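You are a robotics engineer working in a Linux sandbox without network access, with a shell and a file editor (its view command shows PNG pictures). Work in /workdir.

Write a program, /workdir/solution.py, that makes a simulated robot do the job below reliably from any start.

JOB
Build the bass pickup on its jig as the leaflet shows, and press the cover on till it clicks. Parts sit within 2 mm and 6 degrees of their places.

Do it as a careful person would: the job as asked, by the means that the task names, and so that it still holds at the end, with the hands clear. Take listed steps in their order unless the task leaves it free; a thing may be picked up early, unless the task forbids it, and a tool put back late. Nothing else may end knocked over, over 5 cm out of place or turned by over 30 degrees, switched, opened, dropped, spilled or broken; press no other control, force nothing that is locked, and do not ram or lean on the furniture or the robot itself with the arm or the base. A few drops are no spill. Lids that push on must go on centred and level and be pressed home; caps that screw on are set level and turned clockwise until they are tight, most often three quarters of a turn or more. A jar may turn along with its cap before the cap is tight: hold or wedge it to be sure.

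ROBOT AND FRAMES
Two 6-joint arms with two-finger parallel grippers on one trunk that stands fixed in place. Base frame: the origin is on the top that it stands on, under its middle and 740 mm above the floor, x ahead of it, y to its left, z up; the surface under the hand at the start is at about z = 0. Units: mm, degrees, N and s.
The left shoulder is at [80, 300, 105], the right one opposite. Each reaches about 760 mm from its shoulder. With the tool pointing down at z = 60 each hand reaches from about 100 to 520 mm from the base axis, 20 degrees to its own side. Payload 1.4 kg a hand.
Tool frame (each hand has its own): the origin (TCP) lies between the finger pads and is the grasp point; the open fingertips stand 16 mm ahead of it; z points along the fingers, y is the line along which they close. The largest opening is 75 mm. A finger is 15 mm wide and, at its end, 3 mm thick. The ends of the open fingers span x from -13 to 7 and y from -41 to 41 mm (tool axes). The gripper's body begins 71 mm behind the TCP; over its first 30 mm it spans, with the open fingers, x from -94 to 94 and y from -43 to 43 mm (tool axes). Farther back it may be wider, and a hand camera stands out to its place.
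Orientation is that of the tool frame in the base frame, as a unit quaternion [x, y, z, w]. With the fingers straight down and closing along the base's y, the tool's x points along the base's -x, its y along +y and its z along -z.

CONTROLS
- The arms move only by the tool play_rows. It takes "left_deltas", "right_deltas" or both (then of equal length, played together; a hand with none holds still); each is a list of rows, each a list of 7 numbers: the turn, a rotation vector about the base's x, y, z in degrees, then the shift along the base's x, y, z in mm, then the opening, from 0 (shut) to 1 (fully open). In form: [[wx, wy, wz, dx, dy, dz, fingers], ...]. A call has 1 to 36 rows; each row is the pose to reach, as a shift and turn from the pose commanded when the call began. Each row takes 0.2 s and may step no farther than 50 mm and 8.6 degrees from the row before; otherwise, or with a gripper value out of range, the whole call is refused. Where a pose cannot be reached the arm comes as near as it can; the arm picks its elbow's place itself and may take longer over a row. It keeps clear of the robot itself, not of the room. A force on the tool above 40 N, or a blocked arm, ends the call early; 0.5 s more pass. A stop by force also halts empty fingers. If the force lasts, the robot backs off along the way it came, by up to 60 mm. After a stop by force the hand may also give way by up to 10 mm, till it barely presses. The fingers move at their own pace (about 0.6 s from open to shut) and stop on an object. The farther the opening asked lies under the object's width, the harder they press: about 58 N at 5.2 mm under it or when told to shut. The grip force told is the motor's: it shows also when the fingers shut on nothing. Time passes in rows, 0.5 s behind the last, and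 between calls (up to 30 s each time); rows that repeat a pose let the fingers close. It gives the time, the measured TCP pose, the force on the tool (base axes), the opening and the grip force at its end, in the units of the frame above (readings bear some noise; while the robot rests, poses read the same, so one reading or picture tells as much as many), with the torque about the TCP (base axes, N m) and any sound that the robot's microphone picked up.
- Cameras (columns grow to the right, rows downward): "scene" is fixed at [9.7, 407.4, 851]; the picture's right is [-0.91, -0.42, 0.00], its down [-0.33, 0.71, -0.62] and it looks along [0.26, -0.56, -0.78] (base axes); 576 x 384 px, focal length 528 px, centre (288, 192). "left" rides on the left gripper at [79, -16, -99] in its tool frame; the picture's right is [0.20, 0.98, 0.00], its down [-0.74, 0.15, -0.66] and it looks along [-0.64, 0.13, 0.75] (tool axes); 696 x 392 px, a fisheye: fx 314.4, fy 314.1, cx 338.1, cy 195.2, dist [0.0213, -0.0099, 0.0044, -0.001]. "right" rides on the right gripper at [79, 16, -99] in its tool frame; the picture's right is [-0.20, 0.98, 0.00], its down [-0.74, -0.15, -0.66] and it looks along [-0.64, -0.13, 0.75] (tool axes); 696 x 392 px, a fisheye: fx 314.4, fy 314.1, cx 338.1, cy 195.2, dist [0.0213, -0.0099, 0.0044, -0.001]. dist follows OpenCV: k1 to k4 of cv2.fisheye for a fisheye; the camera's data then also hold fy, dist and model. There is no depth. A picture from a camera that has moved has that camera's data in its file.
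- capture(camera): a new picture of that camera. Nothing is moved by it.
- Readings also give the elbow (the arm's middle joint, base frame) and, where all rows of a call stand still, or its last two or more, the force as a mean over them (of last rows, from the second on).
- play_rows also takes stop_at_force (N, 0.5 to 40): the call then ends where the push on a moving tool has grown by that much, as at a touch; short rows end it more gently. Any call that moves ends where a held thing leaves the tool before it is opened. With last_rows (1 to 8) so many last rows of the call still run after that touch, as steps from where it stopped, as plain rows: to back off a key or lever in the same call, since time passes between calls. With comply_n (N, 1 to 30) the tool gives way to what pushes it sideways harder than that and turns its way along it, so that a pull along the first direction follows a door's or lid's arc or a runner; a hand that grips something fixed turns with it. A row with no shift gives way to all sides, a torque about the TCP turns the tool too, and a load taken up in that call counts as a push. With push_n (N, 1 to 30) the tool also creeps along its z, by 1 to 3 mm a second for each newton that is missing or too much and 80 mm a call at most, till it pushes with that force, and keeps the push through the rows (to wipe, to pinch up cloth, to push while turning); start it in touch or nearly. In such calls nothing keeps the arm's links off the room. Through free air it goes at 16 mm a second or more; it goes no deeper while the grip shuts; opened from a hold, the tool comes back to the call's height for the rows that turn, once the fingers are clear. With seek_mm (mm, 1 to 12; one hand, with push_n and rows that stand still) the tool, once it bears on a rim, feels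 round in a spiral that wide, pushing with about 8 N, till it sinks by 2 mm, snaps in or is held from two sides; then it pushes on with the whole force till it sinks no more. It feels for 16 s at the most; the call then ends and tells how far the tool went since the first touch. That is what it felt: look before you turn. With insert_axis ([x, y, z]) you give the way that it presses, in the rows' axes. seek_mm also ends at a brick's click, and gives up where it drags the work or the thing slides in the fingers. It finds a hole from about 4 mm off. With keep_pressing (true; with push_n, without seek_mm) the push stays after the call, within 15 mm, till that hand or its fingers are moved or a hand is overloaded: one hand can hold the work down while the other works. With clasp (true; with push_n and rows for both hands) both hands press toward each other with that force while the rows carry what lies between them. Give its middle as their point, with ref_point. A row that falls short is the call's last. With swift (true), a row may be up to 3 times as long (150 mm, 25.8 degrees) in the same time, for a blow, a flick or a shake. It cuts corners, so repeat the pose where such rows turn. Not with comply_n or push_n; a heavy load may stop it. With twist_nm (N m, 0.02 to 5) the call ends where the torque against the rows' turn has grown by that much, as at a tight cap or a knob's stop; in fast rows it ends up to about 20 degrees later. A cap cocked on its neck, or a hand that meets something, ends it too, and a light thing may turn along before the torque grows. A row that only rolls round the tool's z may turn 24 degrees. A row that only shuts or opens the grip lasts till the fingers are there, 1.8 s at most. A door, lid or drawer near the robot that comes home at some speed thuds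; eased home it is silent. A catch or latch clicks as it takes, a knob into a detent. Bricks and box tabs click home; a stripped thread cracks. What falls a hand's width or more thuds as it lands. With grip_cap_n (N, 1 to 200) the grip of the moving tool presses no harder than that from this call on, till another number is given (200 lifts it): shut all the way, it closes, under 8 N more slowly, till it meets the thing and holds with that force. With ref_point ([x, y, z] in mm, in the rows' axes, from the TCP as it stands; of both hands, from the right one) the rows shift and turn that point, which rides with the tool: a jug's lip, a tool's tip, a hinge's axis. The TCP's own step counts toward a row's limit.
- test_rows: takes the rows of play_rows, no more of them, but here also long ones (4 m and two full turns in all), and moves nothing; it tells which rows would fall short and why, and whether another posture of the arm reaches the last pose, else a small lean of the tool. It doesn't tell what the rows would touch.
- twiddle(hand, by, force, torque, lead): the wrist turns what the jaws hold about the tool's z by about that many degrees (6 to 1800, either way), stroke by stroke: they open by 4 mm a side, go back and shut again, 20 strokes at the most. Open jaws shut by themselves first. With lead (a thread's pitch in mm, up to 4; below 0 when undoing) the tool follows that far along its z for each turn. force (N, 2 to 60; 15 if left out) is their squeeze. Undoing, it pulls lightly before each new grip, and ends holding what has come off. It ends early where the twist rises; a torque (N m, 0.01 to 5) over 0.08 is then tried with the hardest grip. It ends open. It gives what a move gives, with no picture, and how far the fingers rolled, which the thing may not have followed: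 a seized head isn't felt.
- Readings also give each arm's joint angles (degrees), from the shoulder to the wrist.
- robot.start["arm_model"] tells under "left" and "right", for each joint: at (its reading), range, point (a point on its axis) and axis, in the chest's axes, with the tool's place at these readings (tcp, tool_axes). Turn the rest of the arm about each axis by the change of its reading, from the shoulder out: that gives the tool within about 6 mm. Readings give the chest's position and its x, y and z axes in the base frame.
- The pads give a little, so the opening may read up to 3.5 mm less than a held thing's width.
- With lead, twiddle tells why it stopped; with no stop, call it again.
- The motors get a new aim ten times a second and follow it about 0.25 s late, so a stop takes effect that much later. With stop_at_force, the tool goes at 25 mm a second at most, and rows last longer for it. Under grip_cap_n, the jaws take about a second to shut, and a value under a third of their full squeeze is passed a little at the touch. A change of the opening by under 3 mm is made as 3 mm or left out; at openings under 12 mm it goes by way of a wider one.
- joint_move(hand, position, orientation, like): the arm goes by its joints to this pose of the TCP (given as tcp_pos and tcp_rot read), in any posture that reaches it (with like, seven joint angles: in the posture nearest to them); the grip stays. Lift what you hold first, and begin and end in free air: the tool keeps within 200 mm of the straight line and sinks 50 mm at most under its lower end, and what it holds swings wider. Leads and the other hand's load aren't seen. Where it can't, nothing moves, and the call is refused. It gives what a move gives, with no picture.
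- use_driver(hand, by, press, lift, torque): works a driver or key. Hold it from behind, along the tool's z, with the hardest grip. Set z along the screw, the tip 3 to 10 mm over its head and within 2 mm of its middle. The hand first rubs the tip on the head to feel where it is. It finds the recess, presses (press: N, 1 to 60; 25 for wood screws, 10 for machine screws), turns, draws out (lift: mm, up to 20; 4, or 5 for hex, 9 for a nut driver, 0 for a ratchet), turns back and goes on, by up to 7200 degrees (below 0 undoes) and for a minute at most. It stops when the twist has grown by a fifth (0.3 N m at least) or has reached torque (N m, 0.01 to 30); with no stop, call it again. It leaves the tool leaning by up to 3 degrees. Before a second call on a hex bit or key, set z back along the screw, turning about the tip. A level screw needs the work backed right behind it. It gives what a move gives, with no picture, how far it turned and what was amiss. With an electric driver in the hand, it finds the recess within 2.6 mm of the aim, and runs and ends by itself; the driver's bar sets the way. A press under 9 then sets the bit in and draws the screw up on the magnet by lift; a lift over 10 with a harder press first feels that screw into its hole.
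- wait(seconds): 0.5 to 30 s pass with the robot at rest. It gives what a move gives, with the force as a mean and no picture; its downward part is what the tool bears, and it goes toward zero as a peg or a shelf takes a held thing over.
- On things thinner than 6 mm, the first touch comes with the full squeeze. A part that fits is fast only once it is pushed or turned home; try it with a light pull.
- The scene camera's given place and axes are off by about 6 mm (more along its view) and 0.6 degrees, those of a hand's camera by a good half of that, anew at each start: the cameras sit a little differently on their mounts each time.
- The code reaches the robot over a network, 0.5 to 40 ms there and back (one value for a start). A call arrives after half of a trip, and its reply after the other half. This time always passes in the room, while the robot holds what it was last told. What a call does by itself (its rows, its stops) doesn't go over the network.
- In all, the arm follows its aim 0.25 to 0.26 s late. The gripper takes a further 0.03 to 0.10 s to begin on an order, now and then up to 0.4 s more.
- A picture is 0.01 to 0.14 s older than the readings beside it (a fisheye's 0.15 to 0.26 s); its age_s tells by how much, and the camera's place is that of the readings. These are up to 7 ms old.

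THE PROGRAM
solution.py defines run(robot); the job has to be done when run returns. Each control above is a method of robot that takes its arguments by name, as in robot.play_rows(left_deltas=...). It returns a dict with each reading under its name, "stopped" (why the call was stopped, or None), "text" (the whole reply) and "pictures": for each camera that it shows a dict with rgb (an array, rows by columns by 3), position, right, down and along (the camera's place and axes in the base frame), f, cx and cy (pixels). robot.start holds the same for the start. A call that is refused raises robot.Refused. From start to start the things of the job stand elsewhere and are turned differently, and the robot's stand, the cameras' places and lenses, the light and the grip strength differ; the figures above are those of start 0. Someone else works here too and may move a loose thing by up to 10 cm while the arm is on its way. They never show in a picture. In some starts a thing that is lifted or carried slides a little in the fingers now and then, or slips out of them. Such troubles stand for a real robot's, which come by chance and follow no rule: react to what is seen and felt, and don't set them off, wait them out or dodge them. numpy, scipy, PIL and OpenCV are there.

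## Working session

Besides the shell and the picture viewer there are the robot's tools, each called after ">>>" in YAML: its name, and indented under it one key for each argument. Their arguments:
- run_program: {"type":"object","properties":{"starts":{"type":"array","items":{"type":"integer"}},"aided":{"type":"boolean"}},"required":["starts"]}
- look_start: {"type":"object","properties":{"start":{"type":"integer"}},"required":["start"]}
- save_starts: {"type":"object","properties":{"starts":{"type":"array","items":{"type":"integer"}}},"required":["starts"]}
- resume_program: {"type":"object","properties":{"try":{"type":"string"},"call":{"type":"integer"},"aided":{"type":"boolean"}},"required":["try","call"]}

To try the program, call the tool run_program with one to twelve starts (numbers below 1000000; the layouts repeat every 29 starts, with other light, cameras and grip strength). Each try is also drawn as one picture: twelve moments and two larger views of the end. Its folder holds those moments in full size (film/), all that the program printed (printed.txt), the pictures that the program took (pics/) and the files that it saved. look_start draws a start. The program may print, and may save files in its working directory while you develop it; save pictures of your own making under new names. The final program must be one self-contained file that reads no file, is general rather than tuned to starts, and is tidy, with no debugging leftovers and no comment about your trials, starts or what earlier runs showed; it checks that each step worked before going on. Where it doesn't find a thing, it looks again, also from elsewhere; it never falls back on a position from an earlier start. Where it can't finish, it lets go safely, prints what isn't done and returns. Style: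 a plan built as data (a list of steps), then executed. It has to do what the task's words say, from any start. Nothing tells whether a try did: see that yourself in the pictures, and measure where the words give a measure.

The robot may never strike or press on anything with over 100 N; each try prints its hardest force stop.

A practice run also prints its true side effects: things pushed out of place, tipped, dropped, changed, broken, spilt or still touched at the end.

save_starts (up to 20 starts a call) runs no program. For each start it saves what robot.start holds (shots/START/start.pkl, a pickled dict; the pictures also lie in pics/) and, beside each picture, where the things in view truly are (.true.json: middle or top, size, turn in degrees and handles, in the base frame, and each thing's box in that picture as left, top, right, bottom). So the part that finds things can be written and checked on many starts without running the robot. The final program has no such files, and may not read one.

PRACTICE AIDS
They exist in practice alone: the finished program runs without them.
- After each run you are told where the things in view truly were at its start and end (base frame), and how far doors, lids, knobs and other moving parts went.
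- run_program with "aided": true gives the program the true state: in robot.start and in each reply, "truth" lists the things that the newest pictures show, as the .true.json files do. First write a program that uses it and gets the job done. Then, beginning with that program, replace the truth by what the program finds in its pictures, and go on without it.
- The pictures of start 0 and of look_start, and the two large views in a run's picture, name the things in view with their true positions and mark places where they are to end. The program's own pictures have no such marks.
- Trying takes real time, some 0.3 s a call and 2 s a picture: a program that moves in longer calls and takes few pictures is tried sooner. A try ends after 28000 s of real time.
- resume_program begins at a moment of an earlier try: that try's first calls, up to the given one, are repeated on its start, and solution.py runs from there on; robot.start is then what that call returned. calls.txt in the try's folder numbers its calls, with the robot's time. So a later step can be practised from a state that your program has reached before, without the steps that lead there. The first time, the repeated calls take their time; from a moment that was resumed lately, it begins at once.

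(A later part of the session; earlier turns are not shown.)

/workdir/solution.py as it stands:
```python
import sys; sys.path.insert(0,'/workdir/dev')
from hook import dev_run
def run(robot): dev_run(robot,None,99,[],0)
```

```bash
cd /workdir; python3 dev/rep.py 29; grep -h CRASH runs/029*/dev.txt | tail -c 600
```

```text
029_start12  [30] [30] baL257t17+ baL352+ coL366+ coL418+ [187] poL183+ poL296+ poL384+ poL170+ poL188+ poL151+ poL424+ poL540+ [487] coL435+ snap@18.6 DONE 539c 733s
029_start24  [38] poL368~ poR357~ [116] baL229+ baL342+ coR490 <204 right arm stopped held thing left tool; comm> coR443+ coR369+ [285] poR299+ poR357+ poL430+ poR375+ poR303+ poR227+ poR344+ poR243+ [591] coR330 <609 right arm stopped held thing left tool; comm> coR323+ snap@18.6 DONE 691c 913s
029_start25  [36] [36] baL334+ baL314+ coL326+ coL128+ [191] poL364+ poL190+ poL214+ poL293+ poL483+ poL357+ poL511+ poL450+ [548] coL360+ snap@11.8 DONE 598c 803s
029_start26  [38] [38] baL292+ baL279+ coL376+ coL289+ [206] poL410+ poL356+ poL193+ poL173+ poL460+ poL142+ poL528+ poL478+ [515] coL420+ snap@11.1 DONE 568c 746s
029_start27  [38] poR317~ [74] baL289t21+ baL333+ coR211+ coR407+ [218] poR299+ poR320+ poR279+ poR286+ poR366+ poR307+ poL467+ poR302+ [512] coL383+ snap@14.4 DONE 573c 751s
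029_start28  [38] [38] baL418t6+ baL336 <99 bar can't be set down as it is held.>~ baR376+ coR303+ coR217+ [231] poR334+ poR459+ poR284+ poR386+ poR354+ poR478+ poR172+ poR433+ [550] coR388+ snap@13.4 DONE 610c 841s
029_start30  [38] [38] baR185t9+ baR440+ coR361+ coR155+ [186] poR223+ poR217+ poR320+ poR286+ poR449+ poR446+ poR189 <437 fingers have missed pole piece.> poR272+ poR324+ [519] coL288+ snap@11.2 DONE 571c 775s
029_start33  [38] poR370~ [74] baL380+ baL339+ coL342+ coR210+ [230] poR293+ poR396+ poR506+ poR392+ poR317+ poR167+ poR423+ poR497+ [568] coL453+ snap@15.4 DONE 627c 818s
029_start35  [36] poL317~ [78] baL333+ baL268~ baL296+ coR288+ coR325+ [271] poR331+ poL303+ poL263+ poL261+ poR301+ poL304+ poR375+ poR419+ [580] coR472 <584 cover isn't where it was.> coL497+ snap@8.1 DONE 647c 851s
029_start37  [36] poL189~ [75] baL215t16+ baL277+ coL377+ coL219 <203 coil isn't where it was.> coL314+ [255] poL300+ poL165+ poL144+ poL185+ poL149^ <418 fingers don't get round pole piece.> poL149+ poL286+ poL209+ poL389+ [619] coL319+ snap@13.3 DONE 674c 879s
029_start40  [36] [36] baL179+ baL311~ baL298+ coL426+ coR452+ [229] poL384+ poL226+ poL371+ poL406+ poL238+ poL178+ poL259+ poR486t91 <534 pole piece isn't where it was.> poL327t90~ poL305t90~ poL555t90 <641 pole piece isn't where it was.> poL277+ [683] coL401+ snap@18.0 DONE 739c 927s
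029_start46  [36] [36] baL267+ baL199+ coL219+ coL351+ [187] poL155+ poL73 <224 left arm stopped arm was blocked (arm near r> poL73^+ poL383+ poL275+ poL198+ poL397+ poL449+ poL175t91~ poL303+ [540] coL276+ snap@14.4 DONE 590c 841s
```

```bash
cd /workdir; ls; wc -l src/*; cat build.sh; ls -d try* runs* 2>/dev/null | tail -5
```

```text
build.sh
dev
pics
runs
shots
solution.py
src
src_020
src_029
start0
tmp
  123 src/10_geometry.py
  208 src/20_shapes.py
  201 src/30_pictures.py
  189 src/40_filter.py
  481 src/50_bench.py
  171 src/60_hand.py
  572 src/70_builder.py
 1945 total
#!/bin/bash
# build.sh final | build.sh [checkpoint|-] [stop]: joins the sources; the development build runs them through dev/hook.py
cd /workdir; cat src/[0-9]*.py > dev/lib.py
if [ "$1" = final ]; then cp dev/lib.py solution.py; else
ck=None; [ -n "$1" ] && [ "$1" != - ] && ck="'/workdir/runs/$1.pkl'"
printf "import sys; sys.path.insert(0,'/workdir/dev')\nfrom hook import dev_run\ndef run(robot): dev_run(robot,$ck,${2:-99},[${3}],${4:-0})\n" > solution.py; fi
python3 -c "import sys; sys.path.insert(0,'dev'); import hook"
runs
```

```bash
cd /workdir; cat src/70_builder.py
```

```text
# ---------------------------------------------------------------- choosing how to hold and where to put

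class Seat:
    """Where a part is to go: a place on a base thing, or on the mat. It may sit there in any of the twin poses."""

    def __init__(self, kind, base, place, twins=None):
        self.kind, self.base, self.place = kind, base, place
        self.entry, self.rest = (kind.entry, kind.rest) if base else (2, 0)
        self.twins = twins or [flat(yaw=yaw) for yaw in range(0, 360, 20 if kind is POLE else 180)]

    def at(self, height=0., aside=(0, 0)):
        return (self.base.T if self.base else np.eye(4)) @ self.place @ flat(*aside, height)


@dataclass
class Grasp:
    hand: Hand
    grip: np.ndarray    # the tool's pose in the thing's frame
    opening: float
    goal: np.ndarray    # the tool's pose at the seat


def pinch(x, tip, yaw, pitch, roll=0):
    """The tool's pose with the lowest corner of the fingertips at this height. Below zero they pitch off the camera."""
    lean = rot((roll * DEG, 0, 0)) @ rot((0, pitch * DEG, 0))
    return flat(x, 0, tip + 7 * abs(np.sin(pitch * DEG)), yaw) @ pose(lean) @ DOWN @ pose(p=-TIP)


def backed(T, height):
    """The tool's pose T, moved up between the planes of its pads."""
    return pose(p=height * unit(UP - T[2, 1] * T[:3, 1])) @ T


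class Planner:
    def __init__(self, bench, hands):
        self.bench, self.hands = bench, hands
        self.setbacks = []    # the tool's poses in grasps that came to nothing

    def nearest_hand(self, point):
        return min(self.hands, key=lambda hand: hand.distance(point))

    def grips(self, thing, hand, seat):
        """Tool poses in the thing's frame that could hold it, each with a cost and as they are once it hangs square."""
        kind, (_, width, height) = thing.kind, thing.shape.size
        if thing.lying:
            for yaw, pitch, x in itertools.product((0, 180), (-46, -40, 40, 30, 15, 0, -20), (0, -6, 6)):
                yield abs(pitch) / 10 + abs(x), *[inv(LYING) @ pinch(x, .5, yaw, pitch)] * 2
            for yaw, pitch in itertools.product((90, -90), (0, -20, 20, -35)):
                yield 20 + abs(pitch), *[inv(LYING) @ pinch(0, .5, yaw, pitch)] * 2
        elif thing.fallen:
            for side, roll in itertools.product(range(0, 360, 90), (0, -15, 15, -30, 30)):
                frame, square = (pose(rot((a * DEG, 0, 0)), UP * height / 2) for a in (side + roll, side))
                lean, depth = tilt(thing.T @ frame), np.abs(frame[:3, 2]) @ thing.shape.size / 2 - 1.5
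                tips = (-depth, 0) if lean < 40 else ()
                for yaw, pitch, x, tip in itertools.product((0, 180), (0, -20, 15), (0, -20, 20), tips):
                    cost = abs(roll) + .7 * lean + abs(pitch) + abs(x) + 10 * (tip == 0)
                    yield cost, frame @ pinch(x, tip, yaw, pitch), square @ pinch(x, tip, yaw, pitch)
        elif kind is POLE:
            outward = hand.chain.bearing(thing.middle) - heading(thing.T)
            for turn, pitch in itertools.product(range(-100, 101, 20), (0, -10, -20, -30, -38, -45, 15, 30)):
                yield abs(pitch), *[pinch(0, kind.tip, outward + turn, pitch)] * 2
        else:
            shifts = (0,) if kind is BAR and seat.base else (0, -12, 12, -24, 24, -32, 32)
            rolls = [roll for roll in (0, -7, 7, -13, 13) if kind.tip + width * abs(roll) * DEG <= .7 * height]
            for yaw, pitch in itertools.product((90, -90), (0, -10, -20)) if kind is BAR and not seat.base else ():
                yield 20 + abs(pitch), *[pinch(0, kind.tip, yaw, pitch)] * 2
            for yaw, pitch, x, roll in itertools.product((0, 180), (0, -10, -20, -30, 12), shifts, rolls):
                tip = kind.tip + width / 2 * abs(np.sin(roll * DEG))
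                yield abs(pitch) + abs(x) + 3 * abs(roll), pinch(x, tip, yaw, pitch, roll), pinch(x, tip, yaw, pitch)

    def twins(self, thing, hand, held, seat):
        """The twin poses in which the hand can set down a part that it holds at this pose, each with the tool's pose."""
        options = [(twin, seat.at(seat.rest) @ twin @ inv(held)) for twin in seat.twins]
        for twin, low in sorted(options, key=lambda option: abs(hand.twist(option[1])) + 3 * tilt(option[1] @ DOWN)):
            high = raised(low, seat.entry + 6 - seat.rest)
            if low[2, 2] < -.55 and abs(hand.twist(low)) < 125 and hand.reaches(high) and hand.reaches(low):
                if self.bench.clearance(low, thing.breadth(held) + 6, thing) > 1:
                    yield twin, low

    def cost(self, thing, hand, tool):
        """Is infinite for a wrist that is turned too far, and for a grasp like two that came to nothing."""
        alike = sum(np.linalg.norm(twist_of(inv(T) @ tool) * (60, 60, 60, 1, 1, 1)) < 16 for T in self.setbacks)
        if alike > 1 or abs(hand.twist(tool)) > 125:
            return np.inf
        return hand.distance(thing.middle) / 40 + (hand.twist(tool) / 35) ** 2 + 20 * alike

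    def grasps(self, thing, seat):
        """The grasps that bring the thing to the seat: the handiest first, and last those with little room."""
        options = [(cost + self.cost(thing, hand, thing.T @ grip), hand, grip, square)
                   for hand in self.hands if max(hand.distance(thing.middle), hand.distance(seat.at()[:3, 3])) < 625
                   for cost, grip, square in self.grips(thing, hand, seat)]
        narrow = []
        for cost, hand, grip, square in sorted(options, key=lambda option: option[0]):
            tool = thing.T @ grip
            if not (cost < np.inf and hand.reaches(raised(tool, 12)) and hand.reaches(tool)):
                continue
            openings = np.minimum(thing.breadth(inv(grip if thing.fallen else square)) + (13, 7), OPEN)
            room, opening = max((self.bench.clearance(tool, w, thing), w) for w in openings)
            for _, goal in itertools.islice(self.twins(thing, hand, inv(square), seat), int(room > .5)):
                if room < 3:
                    narrow.append((room, Grasp(hand, grip, opening, goal)))
                else:
                    yield Grasp(hand, grip, opening, goal)
        yield from (grasp for _, grasp in sorted(narrow, key=lambda option: -option[0]))

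    def spots(self, thing, start):
        """Some free seats on the mat that suit both the hand that has to fetch the thing and the one that builds."""
        radius = max(thing.shape.size[0] / 2 + 18, 34)
        hands = [thing.holder or self.nearest_hand(start), self.nearest_hand(self.bench.all(JIG)[0].middle)]
        places = self.bench.ground.open_places(radius)
        for other in self.bench.things:
            if other is not thing and not other.holder:
                places = places[cdist(places[:, :2], other.points[::3, :2]).min(1) > radius]
        reach = cdist(places, [hand.chain.foot for hand in hands])
        way, cramped = np.linalg.norm((places - start)[:, :2], axis=1), 220 - np.linalg.norm(places, axis=1)
        cost = np.abs(reach - 300).max(1) + .2 * way + 100 * (way < 30) + 2 * np.maximum(cramped, 0)
        for _ in range(4):
            if np.isfinite(cost).any():
                place = places[cost.argmin()]
                cost[np.linalg.norm(places - place, axis=1) < 45] = np.inf
                yield flat(*place, np.mean([hand.chain.bearing(place) for hand in hands]))

    def resting_places(self, thing, start):
        """Seats on the mat for a thing that is now at the start; a pole piece stands there if it can.

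        Where the hand can't turn a thing upright, it lets go of it at a lean from which it rights itself.
        """
        spots = list(self.spots(thing, start))
        if thing.fallen:
            steepest = np.arctan2(*thing.shape.size[1:]) - 13 * DEG
            turns = itertools.product((0, np.pi), (0, np.pi), (0, -steepest, steepest))
            twins = [resting(thing.shape, rot(UP * yaw) @ rot((face + roll, 0, 0))) for yaw, face, roll in turns]
            return [Seat(thing.kind, None, spot, twins) for spot in spots]
        if thing.kind is not POLE:
            return [Seat(thing.kind, None, spot) for spot in spots]
        turns = itertools.product(range(0, 360, 20), (-10, 10) if thing.lying else (0,), (np.eye(4), UPENDED))
        standing = [flat(yaw=yaw) @ pose(rot((0, lean * DEG, 0))) @ end for yaw, lean, end in turns]
        lying = [flat(yaw=yaw) @ LYING for yaw in (0, 180)]
        return [Seat(POLE, None, spot, twins) for twins in (standing, lying) for spot in spots]


# ---------------------------------------------------------------- doing the job

# Where to look from: the distance and outward bearing from the arm's foot, the fingers' pitch and the wrist's turn.
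VIEWS = [(170, bearing, 20, 0) for bearing in (-10, -45, -78)] + \
        [(330, bearing, 0, 0) for bearing in (-75, -50, -25, 0, 25, 50)] + [(170, 70, 20, 0), (170, 30, 20, 0)]
MORE_VIEWS = [(250, bearing, 18, 0) for bearing in range(-80, 61, 28)] + \
             [(radius, bearing, 0, turn) for radius in (200, 400) for bearing in range(-60, 41, 33) for turn in (-75, 75)]
PARKED = (190, 50, 0, 0)
HIGH = 122    # the tool's height for passing over unknown things
ATTEMPTS = 12


class Builder:
    def __init__(self, robot):
        self.robot, self.bench, self.hands = robot, Bench(Filter()), []
        for side in ("left", "right"):
            self.hands.append(Hand(robot, side, self.bench, self.hands))
        self.planner = Planner(self.bench, self.hands)
        self.work = {}              # the jig and the parts built so far, by name
        self.clue = np.zeros(3)     # where something was last taken or lost
        self.slipped_near_work = False    # whether a pole piece has

    # ---- looking

    def look(self, hand):
        view = View(self.robot.capture(camera=hand.side)["pictures"][hand.side])
        hand.mounts.append(inv(hand.read) @ view.given)
        if hand.calibrations < 2 and hand.width > OPEN - 5:
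            hand.calibrations += self.bench.calibrate(hand, view)
        self.bench.review(hand, view)
        self.bench.discover(hand, view)
        if len(hand.mounts) > 2:
            self.bench.ground.note(view, hand.camera, [t for t in self.bench.things if t.hits > 1 and not t.holder])
        return view

    def viewpoint(self, hand, radius, bearing, pitch, turn):
        foot = hand.chain.foot
        return hand.within_reach(flat(*foot, bearing * np.sign(foot[1])) @ pinch(radius, HIGH - TIP[2], turn, pitch))

    def look_from(self, hand, T, height=HIGH):
        hand.opening = OPEN
        hand.travel(T, HIGH if hand.parked else height)
        hand.parked = False
        self.look(hand)

    def is_free(self, hand, T):
        """Whether the open hand can go to T without meeting anything."""
        if self.bench.clearance(T, OPEN) < 3 or not hand.reaches(T):
            return False
        self.park(but=hand)
        return hand.gets_to(T)

    def overlook(self, hand, place, side=0):
        """Looks at a place from above, if the hand gets there: from a side that shows it and hasn't misled before."""
        over = flat(*place[:2], 0, hand.chain.bearing(place))
        side += sum(np.linalg.norm(t.middle - place) < 15 for t in self.bench.mistakes)
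        views = itertools.product((10, 50, -30), np.roll((0, -45, 45, -90, 90), side), (0, -20))
        poses = [over @ flat(yaw=turn) @ pinch(-back, 75, 0, pitch) for back, turn, pitch in views]
        solids = [s for t in self.bench.things if not t.holder and gap(place[None], t.solids) > 2 for s in t.solids]
        for T in sorted(poses, key=lambda T: hidden(place[None], (T @ hand.mount)[:3, 3], solids, 4)[0]):
            T = hand.within_reach(T)
            if self.is_free(hand, T):
                return self.look_from(hand, T, self.cruise(hand))

    def park(self, but=None):
        for hand in self.hands:
            if hand is not but and not hand.parked:
                hand.opening = OPEN
                hand.travel(self.viewpoint(hand, *PARKED), HIGH)
                hand.parked = True

    def found(self, kind, besides):
        """The things of a kind that have been seen twice and aren't built in. Without one, takes second looks."""
        for _ in range(kind.count + 1):
            things = [t for t in self.bench.all(kind, kind.fallen) if not t.built and t not in besides]
            if not things or max(t.hits for t in things) > 1:
                return [t for t in things if t.hits > 1]
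            self.overlook(self.planner.nearest_hand(things[0].middle), things[0].middle, side=1)
            if things[0].hits < 2:
                self.bench.dismiss(things[0])
        return []

    def look_round(self, wide):
        """Takes one look after another, first at the clue from several sides."""
        def remoteness(option):
            return np.linalg.norm((apply(option[1], (-50, 0, 0)) - self.clue)[:2]) + 100 * option[0].parked
        for side in (0, 3, 4) if self.clue.any() else ():
            yield self.overlook(self.planner.nearest_hand(self.clue), self.clue, side)
        views = [(hand, self.viewpoint(hand, *view)) for hand in self.hands for view in MORE_VIEWS + VIEWS]
        for hand, T in sorted(views, key=remoteness)[:None if wide else 3]:
            if self.is_free(hand, T):
                yield self.look_from(hand, T)

    def search(self, kind, besides=(), wide=True):
        """Looks round till it has found things of a kind."""
        if things := self.found(kind, besides):
            return things
        if kind not in self.bench.lost and not kind.fixed:
            self.bench.lost.append(kind)
        for _ in self.look_round(wide):
            if things := self.found(kind, besides):
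                return things
        if wide:
            raise Failure(f"no {kind.name} is to be seen")
        return []

    def confirm(self, thing, hand, close):
        """Makes sure that the thing that the hand goes for is there. Close by, the fingers may hide much of it."""
        view = self.look(hand)
        if thing.seen is None and not close:
            hover, opening = hand.tool, hand.opening
            self.overlook(hand, thing.middle, side=1)
            hand.opening, view = opening, None
            hand.travel(hover, self.cruise(hand))
        doubtful = thing.seen is False and thing.fit.share < .4 if close else not thing.seen
        if thing in self.bench.things and doubtful:
            self.bench.forget(thing)
            if view:
                self.bench.discover(hand, view)
        if thing not in self.bench.things:
            if thing.hits < 4:
                self.bench.dismiss(thing)
            raise Mishap(f"the {thing.kind.name} isn't where it was")

    # ---- moving parts

    def cruise(self, hand):
        """The height of the tool at which it and its load pass over the known things."""
        held = self.bench.held(hand)
        tallest = max(t.points[:, 2].max() for t in self.bench.things if not t.holder)
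        return max(tallest, 30) + 22 + max(TIP[2], held.points[:, 2].max() if held else 0, held.T[2, 3] if held else 0)

    def holds(self, thing, hand):
        held = thing.T if thing.holder else inv(hand.tool) @ thing.T
        return hand.width > 2 if thing.fallen else abs(hand.width + 1 - thing.breadth(held)) < 3

    def choose_grasp(self, thing, seat):
        for grasp in itertools.islice(self.planner.grasps(thing, seat), 40):
            self.park(but=grasp.hand)
            if grasp.hand.gets_to(thing.T @ grasp.grip) and grasp.hand.gets_to(grasp.goal):
                return grasp
        return None

    def choose_twin(self, thing, seat):
        twins = self.planner.twins(thing, thing.holder, thing.T, seat)
        return next((twin for twin, goal in twins if thing.holder.gets_to(goal)), None)

    def move(self, thing, seat):
        """Takes the thing to the seat. Gives the hand and the twin pose, or None if there is no way to hold it."""
        grasp = self.choose_grasp(thing, seat)
        if not grasp:
            return None
        self.planner.setbacks.append(thing.T @ grasp.grip)
        self.take(thing, grasp)
        twin = self.choose_twin(thing, seat)
        if twin is None:
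            raise Mishap(f"the {thing.kind.name} can't be set down as it is held")
        self.put(thing, seat, twin)
        self.planner.setbacks.pop()
        return grasp.hand, twin

    def take(self, thing, grasp):
        def tool(height=0.):
            return backed(thing.T @ grasp.grip, height)
        hand, self.clue = grasp.hand, thing.middle
        hand.sounds.clear()
        above = thing.points[:, 2].max() - apply(tool(), TIP)[2] + 8
        hand.opening = min(grasp.opening + 25, OPEN)
        hand.travel(hand.within_reach(tool(above + 22)), HIGH if hand.parked else self.cruise(hand))
        hand.parked = False
        self.confirm(thing, hand, close=False)
        hand.opening = grasp.opening
        hand.settle(hand.within_reach(tool(above)), 1.5, 5, pace=10)
        hand.settle(hand.within_reach(tool(above - 6)), 1, 3)
        hand.follow([hand.nudge(tool(1))], pace=8)
        hand.settle(tool(), .8, 4)
        self.confirm(thing, hand, close=True)
        if hand.miss(tool()) > 1.5 and not hand.settle(tool(), 2.5, 3):
            raise Mishap(f"the fingers don't get round the {thing.kind.name}")
        if thing.kind is PLATE:
            hand.follow([raised(hand.aim, -3)])
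        hand.grip(0, grip_cap_n=thing.kind.force)
        if not self.holds(thing, hand):
            hand.grip(grasp.opening)
            self.bench.forget(thing)
            raise Mishap(f"the fingers have missed the {thing.kind.name}")
        self.bench.attach(thing, hand)
        hand.go(hand.within_reach(raised(hand.tool, 25)), pace=8)
        self.inspect(thing, hand)

    def inspect(self, thing, hand):
        """Makes sure that the thing is still in the fingers, and sees how it lies there."""
        if not self.holds(thing, hand):
            raise Mishap(f"the {thing.kind.name} has slipped out")
        self.look(hand)

    def lower(self, thing, seat, twin, aside, till, free_lag):
        """Lowers the held thing in line with its seat, down to a height or till it bears. Gives the height reached."""
        hand = thing.holder
        for step in range(40):
            height = (inv(seat.at()) @ hand.tool @ thing.T @ inv(twin))[2, 3]
            if height < till or hand.lag > free_lag + 8:
                break
            if height > seat.entry - 1:
                goal = seat.at(height, aside) @ twin @ inv(thing.T)
                astray = hand.miss(goal, thing.shape.size[0] / 2 + 15) > .6 + .03 * step
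                down = 2.5 if height > seat.entry + 5 else .3 if astray and height < seat.entry + 2.5 else 1.5
                hand.follow([raised(hand.nudge(goal, .6), -down)], pace=2)
            else:
                hand.follow([raised(hand.aim, -3.5)], pace=1.5)
        return height

    def put(self, thing, seat, twin):
        """Carries the held thing to the seat, lowers it in and lets go."""
        def tool(height, aside=(0, 0)):
            return seat.at(height, aside) @ twin @ inv(thing.T)
        hand = thing.holder
        hand.travel(hand.within_reach(tool(seat.entry + 19)), self.cruise(hand))
        self.inspect(thing, hand)
        for aside in np.array([(0, 0), (0, 0), (1, 0), (-1, 0), (0, 1), (0, -1)]):
            hand.follow([hand.nudge(hand.within_reach(tool(seat.entry + 10, aside)))], pace=5)
            if seat.base:
                self.lower(thing, seat, twin, aside, seat.entry + 6, hand.lag)
                self.inspect(thing, hand)
            free_lag = hand.lag
            height = self.lower(thing, seat, twin, aside, seat.rest - 3, free_lag)
            if seat.base and thing.kind is not POLE and (height > seat.rest + 1.5 or thing.kind is BAR):
                hand.wiggle(3.5)
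                height = self.lower(thing, seat, twin, aside, seat.rest - 3, free_lag + 2)
            if height < seat.rest + 2.5 or not seat.base:
                break
            if thing.kind is POLE and abs(height - seat.entry) < 4:
                self.bench.touch(thing, seat.base, seat.entry - height)
            hand.go(hand.within_reach(tool(seat.entry + 16)), pace=5)
        else:
            raise Mishap(f"the {thing.kind.name} doesn't go in")
        hand.follow([raised(hand.aim, 6)])
        hand.grip(min(thing.breadth(thing.T) + 6, OPEN))
        self.bench.detach(thing)
        self.clue = thing.middle
        hand.go(hand.within_reach(backed(hand.tool, thing.points[:, 2].max() - apply(hand.tool, TIP)[2] + 14)), pace=8)
        if not seat.base:
            if thing.kind is POLE or thing.fallen:
                self.bench.forget(thing)
            self.overlook(hand, self.clue)

    def set_aside(self, things):
        """Moves one of the things to a handy, free place."""
        if not any(self.move(t, seat) for t in things for seat in self.planner.resting_places(t, t.middle)):
            self.bench.forget(things[0])
            raise Mishap(f"no hand gets at the {things[0].kind.name}")

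    def put_away(self, thing):
        for seat in self.planner.resting_places(thing, self.clue):
            twin = self.choose_twin(thing, seat)
            if twin is not None:
                return self.put(thing, seat, twin)
        raise Failure(f"there is no place for the {thing.kind.name}")

    def recover(self):
        """Empties the hands after a mishap, has a look at the place and finds what has fallen."""
        for hand in self.hands:
            thing = self.bench.held(hand)
            if thing:
                self.clue = apply(hand.tool, thing.middle)
            if thing and self.holds(thing, hand):
                self.put_away(thing)
            elif thing:
                self.bench.forget(thing)
                kind = upright(thing.kind)
                self.clue = self.clue * (1, 1, 0) + 10 * UP
                self.slipped_near_work |= kind is POLE and np.linalg.norm(self.clue - self.work["jig"].middle) < 120
                self.search(kind, self.bench.all(kind, kind.fallen), wide=kind is not POLE)
            elif not hand.parked:
                self.overlook(hand, self.clue)

    def press(self, hand, T, limit, until=None):
        """Presses down on a place with the shut fingertips, up to a force or until a sound is heard."""
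        tool = hand.within_reach(raised(flat(*T[:3, 3], hand.chain.bearing(T[:3, 3])) @ pinch(0, 0, 0, 0), 8))
        hand.opening = 0
        hand.travel(hand.within_reach(raised(tool, 10)), self.cruise(hand))
        hand.settle(tool, 1.2)
        free = hand.force[2]
        for _ in range(30):
            level = raised(tool, hand.tool[2, 3] - tool[2, 3])
            hand.follow([raised(hand.nudge(level, .5), -5)], pace=2)
            if hand.force[2] - free > limit or np.linalg.norm(hand.force) > 36 or until and until():
                break
        hand.go(hand.within_reach(raised(tool, 12)), pace=10)

    def seated(self, thing, seat, hand, twin):
        """Whether a part that was just let go sits in its seat."""
        for again in (False, True):
            if thing.kind is POLE:
                self.bench.tie(thing, seat.base, seat.place @ twin, spread(.3, (.2, .2, 2)))
            if again:
                self.overlook(hand, seat.at()[:3, 3])
            view = self.look(hand)
            if thing.kind is POLE:
                thing.seen = self.bench.track(thing, hand, view) and thing.fit.coloured(POLE.colours + (CREAM,), 0) > .6
            off = twist_of(inv(seat.at() @ twin) @ thing.T)
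            height, lean = (4.2, 6) if thing.kind is COVER else (1.5, 2.5)
            high = off[5] > height
            if thing.seen and not high and np.hypot(*off[3:5]) < 1.5 and np.linalg.norm(off[:3]) < lean * DEG:
                return True
            if thing.seen and high and not again and thing.kind is POLE:
                self.press(hand, raised(thing.T, thing.shape.size[2]), 15)
        return False

    def filled(self, seat):
        """Whether a pole piece that slipped from the fingers has dropped into this seat."""
        thing, hand = Thing(POLE, seat.at()), self.planner.nearest_hand(seat.at()[:3, 3])
        thing.built = True
        self.bench.add(thing, FIT_ERROR)
        self.overlook(hand, thing.middle)
        if self.seated(thing, seat, hand, np.eye(4)):
            return True
        self.bench.forget(thing)
        return False

    # ---- the steps: each gives True once it is done, and is called again till then

    def survey(self):
        for hand in self.hands:
            self.look(hand)
            for view in VIEWS:
                T = self.viewpoint(hand, *view)
                if all(abs(T[1, 3] - jig.middle[1]) < 430 for jig in self.bench.all(JIG)):
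                    self.look_from(hand, T)
            self.park()
        self.bench.ground.find_walls(self.robot.start["left_tcp_pos"][0] + 20)
        self.work["jig"] = self.search(JIG)[0]
        return True

    def strays(self):
        """The loose things on the jig; a base plate comes last, as the others may lie on it."""
        jig = self.work["jig"].solids[:1]
        things = [t for t in self.bench.things if t.loose and gap(t.points * (1, 1, 0), jig) < 1]
        return sorted(things, key=lambda t: t.kind is PLATE)

    def clear_jig(self):
        return all(t.kind is PLATE for t in self.strays()) or self.set_aside(self.strays())

    def fit(self, name, kind, base, place):
        seat = Seat(kind, self.work[base], place)
        strays = [t for t in self.strays() if t.hits > 1 and upright(t.kind) in self.bench.lost]
        if len(strays) > 1:
            return self.set_aside(strays)
        if kind is POLE and self.slipped_near_work and not strays and self.filled(seat):
            return True
        things = strays or sorted(self.search(kind), key=lambda t: np.linalg.norm(t.middle - seat.at()[:3, 3]))
        for thing in things:
            outcome = thing.kind is kind and not thing.lying and self.move(thing, seat)
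            if outcome:
                thing.built = True
                thing.built = self.seated(thing, seat, *outcome)
                if not thing.built:
                    raise Mishap(f"the {name} doesn't sit right")
                self.work[name] = thing
                return True
        return self.set_aside(things)

    def snap(self, name):
        def heard():
            return any("snap" in sound or "click" in sound for sound in hand.sounds)
        cover = self.work[name]
        hand = self.planner.nearest_hand(cover.middle)
        self.park(but=hand)
        hand.travel(hand.within_reach(raised(hand.tool, 1)), HIGH if hand.parked else 0)
        hand.parked = False
        self.press(hand, raised(cover.T, cover.shape.size[2]), 40, heard)
        if not heard():
            raise Mishap("the cover doesn't click")
        return True

    def retire(self):
        self.park()
        return True

    def carry_out(self, action, arguments):
        troubled = False
        for _ in range(ATTEMPTS):
            try:
                if troubled:
                    self.recover()
                troubled = False
                if getattr(self, action)(*arguments):
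                    return
            except Mishap as mishap:
                troubled = True
                print(f"Trying again: {mishap}.")
        raise Failure("it didn't work in several attempts")

    def let_go(self):
        """Sets down what is held, as well as it can be done, and takes the hands away."""
        for action in (self.recover, self.park):
            with contextlib.suppress(Mishap, Failure):
                action()


def make_plan():
    """The steps of the leaflet: what each is for, the Builder's method and its arguments."""
    coils = {"first coil": 15, "second coil": -15}
    poles = itertools.product(coils, (-28.5, -9.5, 9.5, 28.5))
    return [
        ("find the jig and the parts", "survey", ()),
        ("clear the jig", "clear_jig", ()),
        ("set the base plate on the jig's pins", "fit", ("base plate", PLATE, "jig", flat(z=20.2))),
        ("lay the bar between the studs", "fit", ("bar", BAR, "base plate", flat(z=2.3))),
        *((f"set the {name} on its posts", "fit", (name, COIL, "base plate", flat(0, y, 9.1)))
          for name, y in coils.items()),
        *((f"put in pole piece {n}", "fit", (f"pole piece {n}", POLE, coil, flat(x, 0, -6.4)))
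          for n, (coil, x) in enumerate(poles, 1)),
        ("set the cover on", "fit", ("cover", COVER, "base plate", flat(z=2.3))),
        ("press the cover till it clicks", "snap", ("cover",)),
        ("take the hands clear", "retire", ()),
    ]


def run(robot):
    builder, plan = Builder(robot), make_plan()
    for index, (_, action, arguments) in enumerate(plan):
        try:
            builder.carry_out(action, arguments)
        except Failure as failure:
            builder.let_go()
            print(f"Stopped, as {failure}. Not done: {'; '.join(step[0] for step in plan[index:])}.")
            return
    print("The pickup is built and its cover has clicked.")
```

```bash
cd /workdir; cat src/60_hand.py src/10_geometry.py; ls runs | tail; cat dev/hook.py
```

```text
# ---------------------------------------------------------------- moving an arm

class Mishap(Exception):
    """Something went wrong that another attempt may put right."""


class Failure(Exception):
    """The job can't go on."""


def between(A, B, share):
    return pose(A[:3, :3] @ rot(share * rotvec(inv(A) @ B)), A[:3, 3] + share * (B[:3, 3] - A[:3, 3]))


def turned(T, turn, about):
    """T turned by a rotation vector of the base frame about a point."""
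    return pose(rot(turn), about) @ pose(p=-np.asarray(about)) @ T


class Hand(ArmModel):
    """Moves an arm to true poses. Its aim is the pose last commanded, which the soft joints only come near."""

    def __init__(self, robot, side, bench, hands):
        super().__init__(robot.start, side, bench.known)
        self.robot, self.ground, self.hands = robot, bench.ground, hands
        self.aim, self.astray, self.opening = self.read, False, OPEN
        self.calibrations, self.parked, self.sounds = 0, True, []

    @property
    def lag(self):
        """How far the tool is over its aim."""
        return (self.read - self.aim)[2, 3]

    def row(self, aim):
        return np.r_[rotvec(aim @ inv(self.aim)) / DEG, (aim - self.aim)[:3, 3], self.opening / OPEN].tolist()

    def send(self, control, rows, **options):
        try:
            return control(**{self.side + "_deltas": rows}, **options)
        except self.robot.Refused as refusal:
            raise Mishap(f"a move was refused ({refusal})") from refusal

    def play(self, aims, **options):
        """Plays a row for each aim till one falls short. Gives the number of those that were reached."""
        reached = 0
        while aims:
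            rows = list(itertools.takewhile(lambda row: np.linalg.norm(row[:3]) < 150, map(self.row, aims[:36])))
            reply = self.send(self.robot.play_rows, rows, **options)
            for hand in self.hands:
                hand.note(reply)
            self.aim, aims = aims[len(rows) - 1], aims[len(rows):]
            if reply.get("heard"):
                self.sounds.append(str(reply["heard"]))
            short = re.search(r"out of reach.*?row (\d+)", reply["text"])
            if short or reply["stopped"]:
                self.aim, self.astray = self.read, True
            if reply["stopped"]:
                raise Mishap(f"the {self.side} arm stopped ({reply['stopped']})")
            if short:
                return reached + int(short[1]) - 1
            reached += len(rows)
        return reached

    def follow(self, aims, pace=30, **options):
        """Goes through the aims in straight lines, at most pace mm a row, and leaves out those that it can't reach."""
        while aims:
            rows, ends = [self.aim], []
            for T in aims:
                start, twist = rows[-1], twist_of(inv(rows[-1]) @ T)
                n = int(max(np.linalg.norm(twist[3:]) / pace, np.linalg.norm(twist[:3]) / DEG / 8)) + 1
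                rows += [between(start, T, (i + 1) / n) for i in range(n)]
                ends.append(len(rows) - 1)
            reached = self.play(rows[1:] + rows[-1:], **options)
            aims = aims[np.searchsorted(ends, reached, "right") + 1:]

    def go(self, *poses, **options):
        self.follow([self.reading_for(T)[0] for T in poses], **options)

    def grip(self, opening, **options):
        self.opening = opening
        self.play([self.aim] * 3, **options)

    def wiggle(self, radius):
        angles = np.linspace(0, 4 * np.pi, 17)
        self.play([flat(*radius * np.sin(a / 4) ** .5 * np.array([np.cos(a), np.sin(a)])) @ self.aim for a in angles])

    def nudge(self, T, gain=1.):
        """The aim, shifted and turned by what the tool lacks to the pose T."""
        goal = self.reading_for(T, self.q)[0]
        return pose(rot(gain * rotvec(goal @ inv(self.read))) @ self.aim[:3, :3],
                    self.aim[:3, 3] + gain * (goal - self.read)[:3, 3])

    def miss(self, T, span=50):
        """How far the fingertips, or points within span of them, are from where they would be at T."""
        error = twist_of(pose(p=-TIP) @ inv(T) @ self.tool @ pose(p=TIP))
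        return np.linalg.norm(error * (span, span, span, 1, 1, 1))

    def settle(self, T, tolerance=1., tries=6, **options):
        for _ in range(tries):
            if self.miss(T) < tolerance:
                return True
            aim = self.nudge(T, .85)
            if np.linalg.norm((aim - self.reading_for(T, self.q)[0])[:3, 3]) > 20:
                self.follow([self.read])
                raise Mishap(f"something is in the way of the {self.side} hand")
            self.follow([aim], **options)
        return self.miss(T) < tolerance

    def distance(self, point):
        return np.linalg.norm((point - self.chain.foot)[:2])

    def twist(self, T):
        """How far the wrist is turned from straight at T, in degrees."""
        return (heading(T @ DOWN) - self.chain.bearing(T[:3, 3]) + 180) % 360 - 180

    def reaches(self, T):
        """The robot keeps the joints' readings within their range, and their stops the true angles."""
        q = self.reading_for(T)[1]
        return self.chain.allows(q) and self.chain.allows(q + self.errors[self.ZERO])

    def within_reach(self, T):
        """T, with the fingers leaning outward and the wrist turned back as far as the arm needs to get there."""
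        axis, back = rot(UP * self.chain.bearing(T[:3, 3]) * DEG) @ (0, -1, 0), -UP * np.sign(self.twist(T))
        changes = sorted(itertools.product(range(0, 49, 4), (0, 6, 15, 30)), key=lambda c: c[0] + 2 * c[1])
        tip = apply(T, TIP)
        poses = (turned(turned(T, back * turn * DEG, tip), axis * lean * DEG, tip) for lean, turn in changes)
        return next(filter(self.reaches, poses), T)

    def route(self, A, B):
        """Poses on a line from A to B that bends round the arm's foot and walls, with the wrist turning as it can."""
        def wrist(T):
            return rotvec(flat(yaw=-self.chain.bearing(T[:3, 3])) @ T @ DOWN)
        foot = self.chain.foot[:2]
        radii = [np.linalg.norm(T[:2, 3] - foot) for T in (A, B)]
        bearings = [self.chain.bearing(T[:3, 3]) for T in (A, B)]
        swing, roll = abs(bearings[1] - bearings[0]), np.linalg.norm(wrist(B) - wrist(A)) / DEG
        n = int(max(np.linalg.norm((B - A)[:3, 3]) / 28, swing / 7, roll / 35)) + 2
        poses = []
        for share in np.arange(1, n) / n:
            p = A[:3, 3] + share * (B - A)[:3, 3]
            p[:2] = foot + unit(p[:2] - foot) * max(np.linalg.norm(p[:2] - foot), min(*radii, 200))
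            R = rot(UP * self.chain.bearing(p) * DEG) @ rot(wrist(A) + share * (wrist(B) - wrist(A))) @ DOWN[:3, :3]
            T = self.within_reach(pose(R, p))
            shifted = (flat(-back) @ T for back in range(0, 90, 10))
            poses.append(next((S for S in shifted if self.ground.wall_room(apply(S, hand_points(OPEN))) > 4), T))
        return poses + [B]

    def way(self, T, height):
        """Up to the height, if the tool is lower, across and down to T."""
        A, B = (self.within_reach(raised(P, max(height - P[2, 3], 0))) for P in (self.tool, T))
        return [A, *self.route(A, B), T]

    def gets_to(self, T):
        """Asks the robot whether the arm, which has to keep clear of the robot itself, can go to T and a little lower."""
        poses = self.way(T, T[2, 3] + 30)[::-3][::-1] + [raised(T, -3)]
        reply = self.send(self.robot.test_rows, [self.row(self.reading_for(P)[0]) for P in poses])
        short = re.search(r"fall short: row [^(]*?(\d+) \(", reply["text"])
        return not short or int(short[1]) < len(poses) - 1

    def travel(self, T, height):
        """In free air the tool rests near its aim, which sets the aim right where a move that fell short has lost it."""
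        poses = self.way(T, height)
        for leg in (poses[:1], poses[1:]) if self.astray else (poses,):
            self.go(*leg, pace=32)
            if np.linalg.norm((self.aim - self.read)[:3, 3]) > 9:
                self.aim = self.read
        self.astray = False
        if self.miss(T) > 35:
            raise Mishap(f"the {self.side} arm doesn't get there")
"""Builds the bass pickup on its jig: base plate, bar, two coils, eight poles, cover.

The hand cameras find the parts by colour and fit their outlines to the edges in the pictures. One Kalman filter
holds the parts' poses together with the errors of both arms, so that every picture also calibrates the arm that
took it. Lengths are in mm, poses are 4 x 4 matrices, and a twist is a rotation vector (radians) and a shift.
"""
import contextlib
import itertools
import re
from dataclasses import dataclass

import cv2
import numpy as np
from scipy.linalg import block_diag
from scipy.spatial import ConvexHull
from scipy.spatial.distance import cdist
from scipy.spatial.transform import Rotation

DEG = np.pi / 180
UP = np.array([0., 0., 1.])


# ---------------------------------------------------------------- geometry

def rot(v):
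    return cv2.Rodrigues(np.asarray(v, float).reshape(3))[0]


def rotvec(T):
    return Rotation.from_matrix(T[:3, :3]).as_rotvec()


def pose(R=np.eye(3), p=(0, 0, 0)):
    T = np.eye(4)
    T[:3, :3], T[:3, 3] = R, p
    return T


def flat(x=0., y=0., z=0., yaw=0.):
    """A level pose; yaw in degrees."""
    return pose(rot(UP * yaw * DEG), (x, y, z))


def inv(T):
    return pose(T[:3, :3].T, -T[:3, :3].T @ T[:3, 3])


def apply(T, P):
    return np.asarray(P, float) @ T[:3, :3].T + T[:3, 3]


def step_of(twist):
    return pose(rot(twist[:3]), twist[3:6])


def twist_of(T):
    return np.r_[rotvec(T), T[:3, 3]]


def adjoint(T):
    """Carries a twist from T's frame to the frame that T is given in."""
    R = T[:3, :3]
    return np.block([[R, np.zeros((3, 3))], [np.cross(T[:3, 3], R.T).T, R]])


def unit(v):
    v = np.asarray(v, float)
    return v / (np.linalg.norm(v, axis=-1, keepdims=True) + 1e-12)


def raised(T, height):
    return flat(z=height) @ T


def heading(T):
    return np.arctan2(T[1, 0], T[0, 0]) / DEG


def tilt(T):
    return np.arccos(np.clip(T[2, 2], -1, 1)) / DEG


def spread(turn, shift):
    """Covariance of a twist from standard deviations in degrees and mm, each one number or three."""
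    return np.diag(np.r_[np.ones(3) * turn * DEG, np.ones(3) * shift] ** 2)


DOWN = pose(np.diag([-1., 1., -1.]))


# ---------------------------------------------------------------- convex solids: rows of plane normals and offsets

def prism(lx, ly, r, z0, z1, centre=(0, 0)):
    a = np.arange(16) * np.pi / 8 if r else np.arange(4) * np.pi / 2
    n = np.c_[np.cos(a), np.sin(a), 0 * a]
    d = np.abs(n[:, :2]) @ [lx / 2 - r, ly / 2 - r] + r + n[:, :2] @ centre
    return np.vstack([np.c_[n, d], [0, 0, 1, z1], [0, 0, -1, -z0]])


def hull(corners):
    planes = np.unique(ConvexHull(corners).equations.round(3), axis=0)
    return planes * [1, 1, 1, -1]


def moved(solids, T):
    normals = [s[:, :3] @ T[:3, :3].T for s in solids]
    return [np.c_[n, s[:, 3] + n @ T[:3, 3]] for n, s in zip(normals, solids)]


def gap(points, solids):
    """Roughly the least distance from the points to the solids; below zero inside."""
    return min((points @ s[:, :3].T - s[:, 3]).max(1).min() for s in solids)


def hidden(points, eye, solids, grow=0.):
    """Which points lie behind one of the solids, each grown by a margin."""
    hit = np.zeros(len(points), bool)
    for s in solids:
        room = s[:, 3:] + grow - s[:, :3] @ points.T
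        rate = s[:, :3] @ (eye - points).T
        t = room / np.where(np.abs(rate) < 1e-9, 1e-9, rate)
        hit |= np.where(rate < 0, t, 0).max(0) < np.where(rate >= 0, t, 1).min(0)
    return hit
029_start25
029_start26
029_start27
029_start28
029_start30
029_start33
029_start35
029_start37
029_start40
029_start46
# development wrapper: logs, drawn views and checkpoints round the real program
import sys,pickle,os,time,re,traceback
from viz import *
import lib
class Rec:
    def __init__(s,r): s.r=r; s.start=r.start; s.Refused=r.Refused; s.log=[]; s.last={}
    def __getattr__(s,n):
        def f(**kw):
            r=s.last=getattr(s.r,n)(**kw); s.log.append((n,kw,{k:v for k,v in r.items() if k not in('pictures','truth')}))
            if r.get('heard') or r.get('stopped'): note('  HEARD',r.get('heard'),'STOP',r.get('stopped'),[round(np.linalg.norm(r[h+'_ft_force']),1) for h in('left','right')])
            for k in r:
                if 'out of reach' in k: note('  SHORT',str(r[k])[:90])
                if 'fall short' in k: note('  TEST',len(kw.get('left_deltas') or kw['right_deltas']),str(r[k])[:90])
            return r
        return f
LOG=None; CUR=None; CHAOS=(); SEED=0
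def note(*a):
    global LOG
    LOG=LOG or open('dev.txt','w'); print(CUR.n if CUR else 0,*a,file=LOG,flush=True)
def err(A,B):
    t=twist_of(inv(A)@B); return np.r_[t[3:],t[:3]/DEG].round(1)
class P(pickle.Pickler):
    def persistent_id(s,o): return ('kind',o.name) if isinstance(o,Kind) else ('shape',next((k.name for k in KINDS if k.shape is o),None)) if isinstance(o,Shape) else ('robot',0) if isinstance(o,Rec) else ('none',0) if isinstance(o,Fit) else None
class U(pickle.Unpickler):
    def persistent_load(s,p):
        k=next((k for k in KINDS if k.name==p[1]),None); return {'kind':k,'shape':k and k.shape,'robot':s.robot,'none':None}[p[0]]
def load(path,robot=None):
    u=U(open(path,'rb')); u.robot=robot; d=u.load()
    for t in d['bench'].things: t.seen=None
    return d
class X(Builder):
    base=0; step=0; truth=None; slipped_near_work=False
    def save(s,name):
        d={k:v for k,v in s.__dict__.items() if k not in('shots',)}; d['base']=s.n; P(open(name+'.pkl','wb')).dump(d)
    @property
    def now(s): return next((r['time'] for _,_,r in s.robot.log[::-1] if 'time' in r),s.robot.start.get('time'))
    @property
    def n(s): return s.base+len(s.robot.log)
    def look(s,h):
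        if s.n>s.__dict__.get('n0',s.n)+420: raise TimeoutError('step too long')
        t0=time.process_time(); before=set(s.bench.things); import io; b=io.BytesIO(); P(b).dump({k:v for k,v in s.__dict__.items() if k!='shots'})
        v=super().look(h); r=s.robot.last; s.truth=r.get('truth'); p=r['pictures'][h.side]
        fits=[t for t in s.bench.things if t.fit is not None and t.fit.view is v]
        cv2.imwrite(f'v{s.n:03d}.jpg',draw(p['rgb'],[t.fit for t in fits],2,text=f'{s.n}')[...,::-1],[1,88])
        import gzip; pickle.dump(dict(n=s.n,pic=p,side=h.side,truth=s.truth,state=b.getvalue()),gzip.open(f's{s.n:03d}.pkl','wb',1))
        one=lambda t:f"{t.kind.name[:4]}@{t.middle[0]:.0f},{t.middle[1]:.0f},{t.middle[2]:.0f}"+(f"t{tilt(t.T):.0f}" if tilt(t.T)>2 else '')
        note(f'  look {h.side[0]} {time.process_time()-t0:.1f}s',' '.join(f"{'*' if t.holder else ''}{t.kind.name[:2]}{t.fit.share*100:.0f}{'' if t.seen else '!' if t.seen is False else '?'}" for t in fits),*['+'+one(t) for t in s.bench.things if t not in before],*['-'+one(t) for t in before if t not in s.bench.things])
        return v
    def true(s,kind,near):
        L=[t for t in s.truth or [] if kind.name[-3:] in t['name'] and 'leaf' not in t['name'] and 'bridge' not in t['name']]
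        return [(t['centre'],t['yaw'],t['tilt']) for t in sorted(L,key=lambda t:np.linalg.norm(t['centre']-near))[:1]]
    def take(s,t,g):
        note(f'TAKE {t.kind.name} {t.middle.round()} t{tilt(t.T):.0f} {g.hand.side} r{g.hand.distance(t.middle):.0f} grip',g.grip[:3,3].round(),(rotvec(g.grip@DOWN)/DEG).round(),g.opening)
        super().take(t,g); note('  held w',g.hand.width,err(inv(g.grip),t.T))
    def lower(s,t,seat,twin,aside,till,*a):
        h=t.holder; tr=[]; f=h.follow
        def follow(*a,**k): f(*a,**k); tr.append(np.r_[(inv(seat.at())@h.tool@t.T@inv(twin))[:3,3],h.lag])
        h.follow=follow
        try: z=super().lower(t,seat,twin,aside,till,*a)
        finally: del h.follow
        note('  lower',aside,' '.join('%.1f,%.1f,%.1f/%.0f'%tuple(x) for x in tr),'F',h.force[2]); return z
    def put(s,t,seat,twin):
        note('PUT',t.kind.name,'on',seat.base.kind.name if seat.base else seat.at()[:2,3])
        if seat.base and s.step in CHAOS and s.step not in s.__dict__.setdefault('dropped',[]):
            s.dropped.append(s.step); h=t.holder; dice=np.random.default_rng(int(abs(h.read[0,3])*1000)+s.step+SEED)
            def send(control,rows,**o):
                del h.send; k=int(dice.integers(1,max(len(rows)-1,2))); w=min((h.width+9)/OPEN,1)
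                rows=[r[:6]+[w] if i>=k else r for i,r in enumerate(rows)][:k+3]; r=h.send(control,rows,**o)
                for x in s.hands: x.note(r)
                h.aim=h.read; h.opening=0; h.play([h.aim]*4); s.lastdrop=t.kind; note('DROP',t.kind.name,k,len(rows)); raise Mishap('dropped on purpose')
            h.send=send
        return super().put(t,seat,twin)
    def seated(s,t,seat,h,twin):
        ok=super().seated(t,seat,h,twin); note('  SEATED' if ok else '  NOT SEATED',t.seen,t.fit and round(t.fit.share,2),err(seat.at()@twin,t.T),s.true(t.kind,t.middle)); return ok
    def recover(s):
        s.save(f'r{s.n}'); note('RECOVER',f't{s.now}'); super().recover(); k=s.__dict__.pop('lastdrop',None)
        if k: note('LANDED',k.name,s.true(k,s.clue),'found',[(t.middle.round().tolist(),round(tilt(t.T))) for t in s.bench.all(k,k.fallen) if t.loose and np.linalg.norm(t.middle-s.clue)<130])
    def carry_out(s,action,args):
        s.n0=s.n; s.save(f'c{s.n}'); note('STEP',s.step,action,args[:1],f't{s.now}')
        try:
            if s.__dict__.pop('resume_recover',0):
                try: s.recover()
                except Mishap as m: note('PRINT','Trying again:',m)
            super().carry_out(action,args)
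        except (Failure,KeyError) as e:
            if not CHAOS: raise
            note('PRINT','Trying again: FAILED',e)
        s.step+=1
        if action=='survey': note(describe(s.bench))
def find_ck(start):
    import glob
    best=[]
    for d in sorted(glob.glob('/workdir/runs/*/dev.txt'))[::-1][:60]:
        for p in glob.glob(d[:-7]+'[cr][0-9]*.pkl'):
            H=load(p)['hands']; e=[np.linalg.norm((h.read@h.mounts[-1])[:3,3]-start['pictures'][h.side]['position']) for h in H if h.mounts and h.side in start.get('pictures',{})]
            if 'left_tcp_pos' in start: e.append(max(np.linalg.norm(h.read[:3,3]-start[h.side+'_tcp_pos']) for h in H))
            best.append((min(e+[99])+.01*('/r' in p[14:]),p))
        if best and min(best)[0]<.25: break
    note('RESUME',min(best),list(start),start.get('time'))
    return min(best)[1]
def dev_run(robot,ck=None,stop=99,chaos=(),seed=0):
    global CUR,CHAOS,SEED
    if not ck and robot.start.get('time',1)>0: ck=find_ck(robot.start); print(ck[14:])
    CHAOS,SEED=chaos,seed
    robot=Rec(robot); x=X(robot) if not ck else X.__new__(X)
    if ck:
        x.__dict__.update(load(ck,robot)); x.resume_recover='/r' in ck[14:]
    CUR=x; plan=make_plan()[x.step:stop]; t0=time.time()
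    def pr(*a): note('PRINT',*a); ('Trying' in str(a[0])) or print(x.n,*[str(v)[:60] for v in a])
    lib.print=pr; lib.Builder=lambda r:x; lib.make_plan=lambda:plan
    try: lib.run(robot)
    except Exception as e: note('CRASH',traceback.format_exc().replace('\n',' | ')); print('CRASH',repr(e)[:80])
    finally: pickle.dump(robot.log,open('log.pkl','wb')); note('END',round(time.time()-t0),'s real')
```

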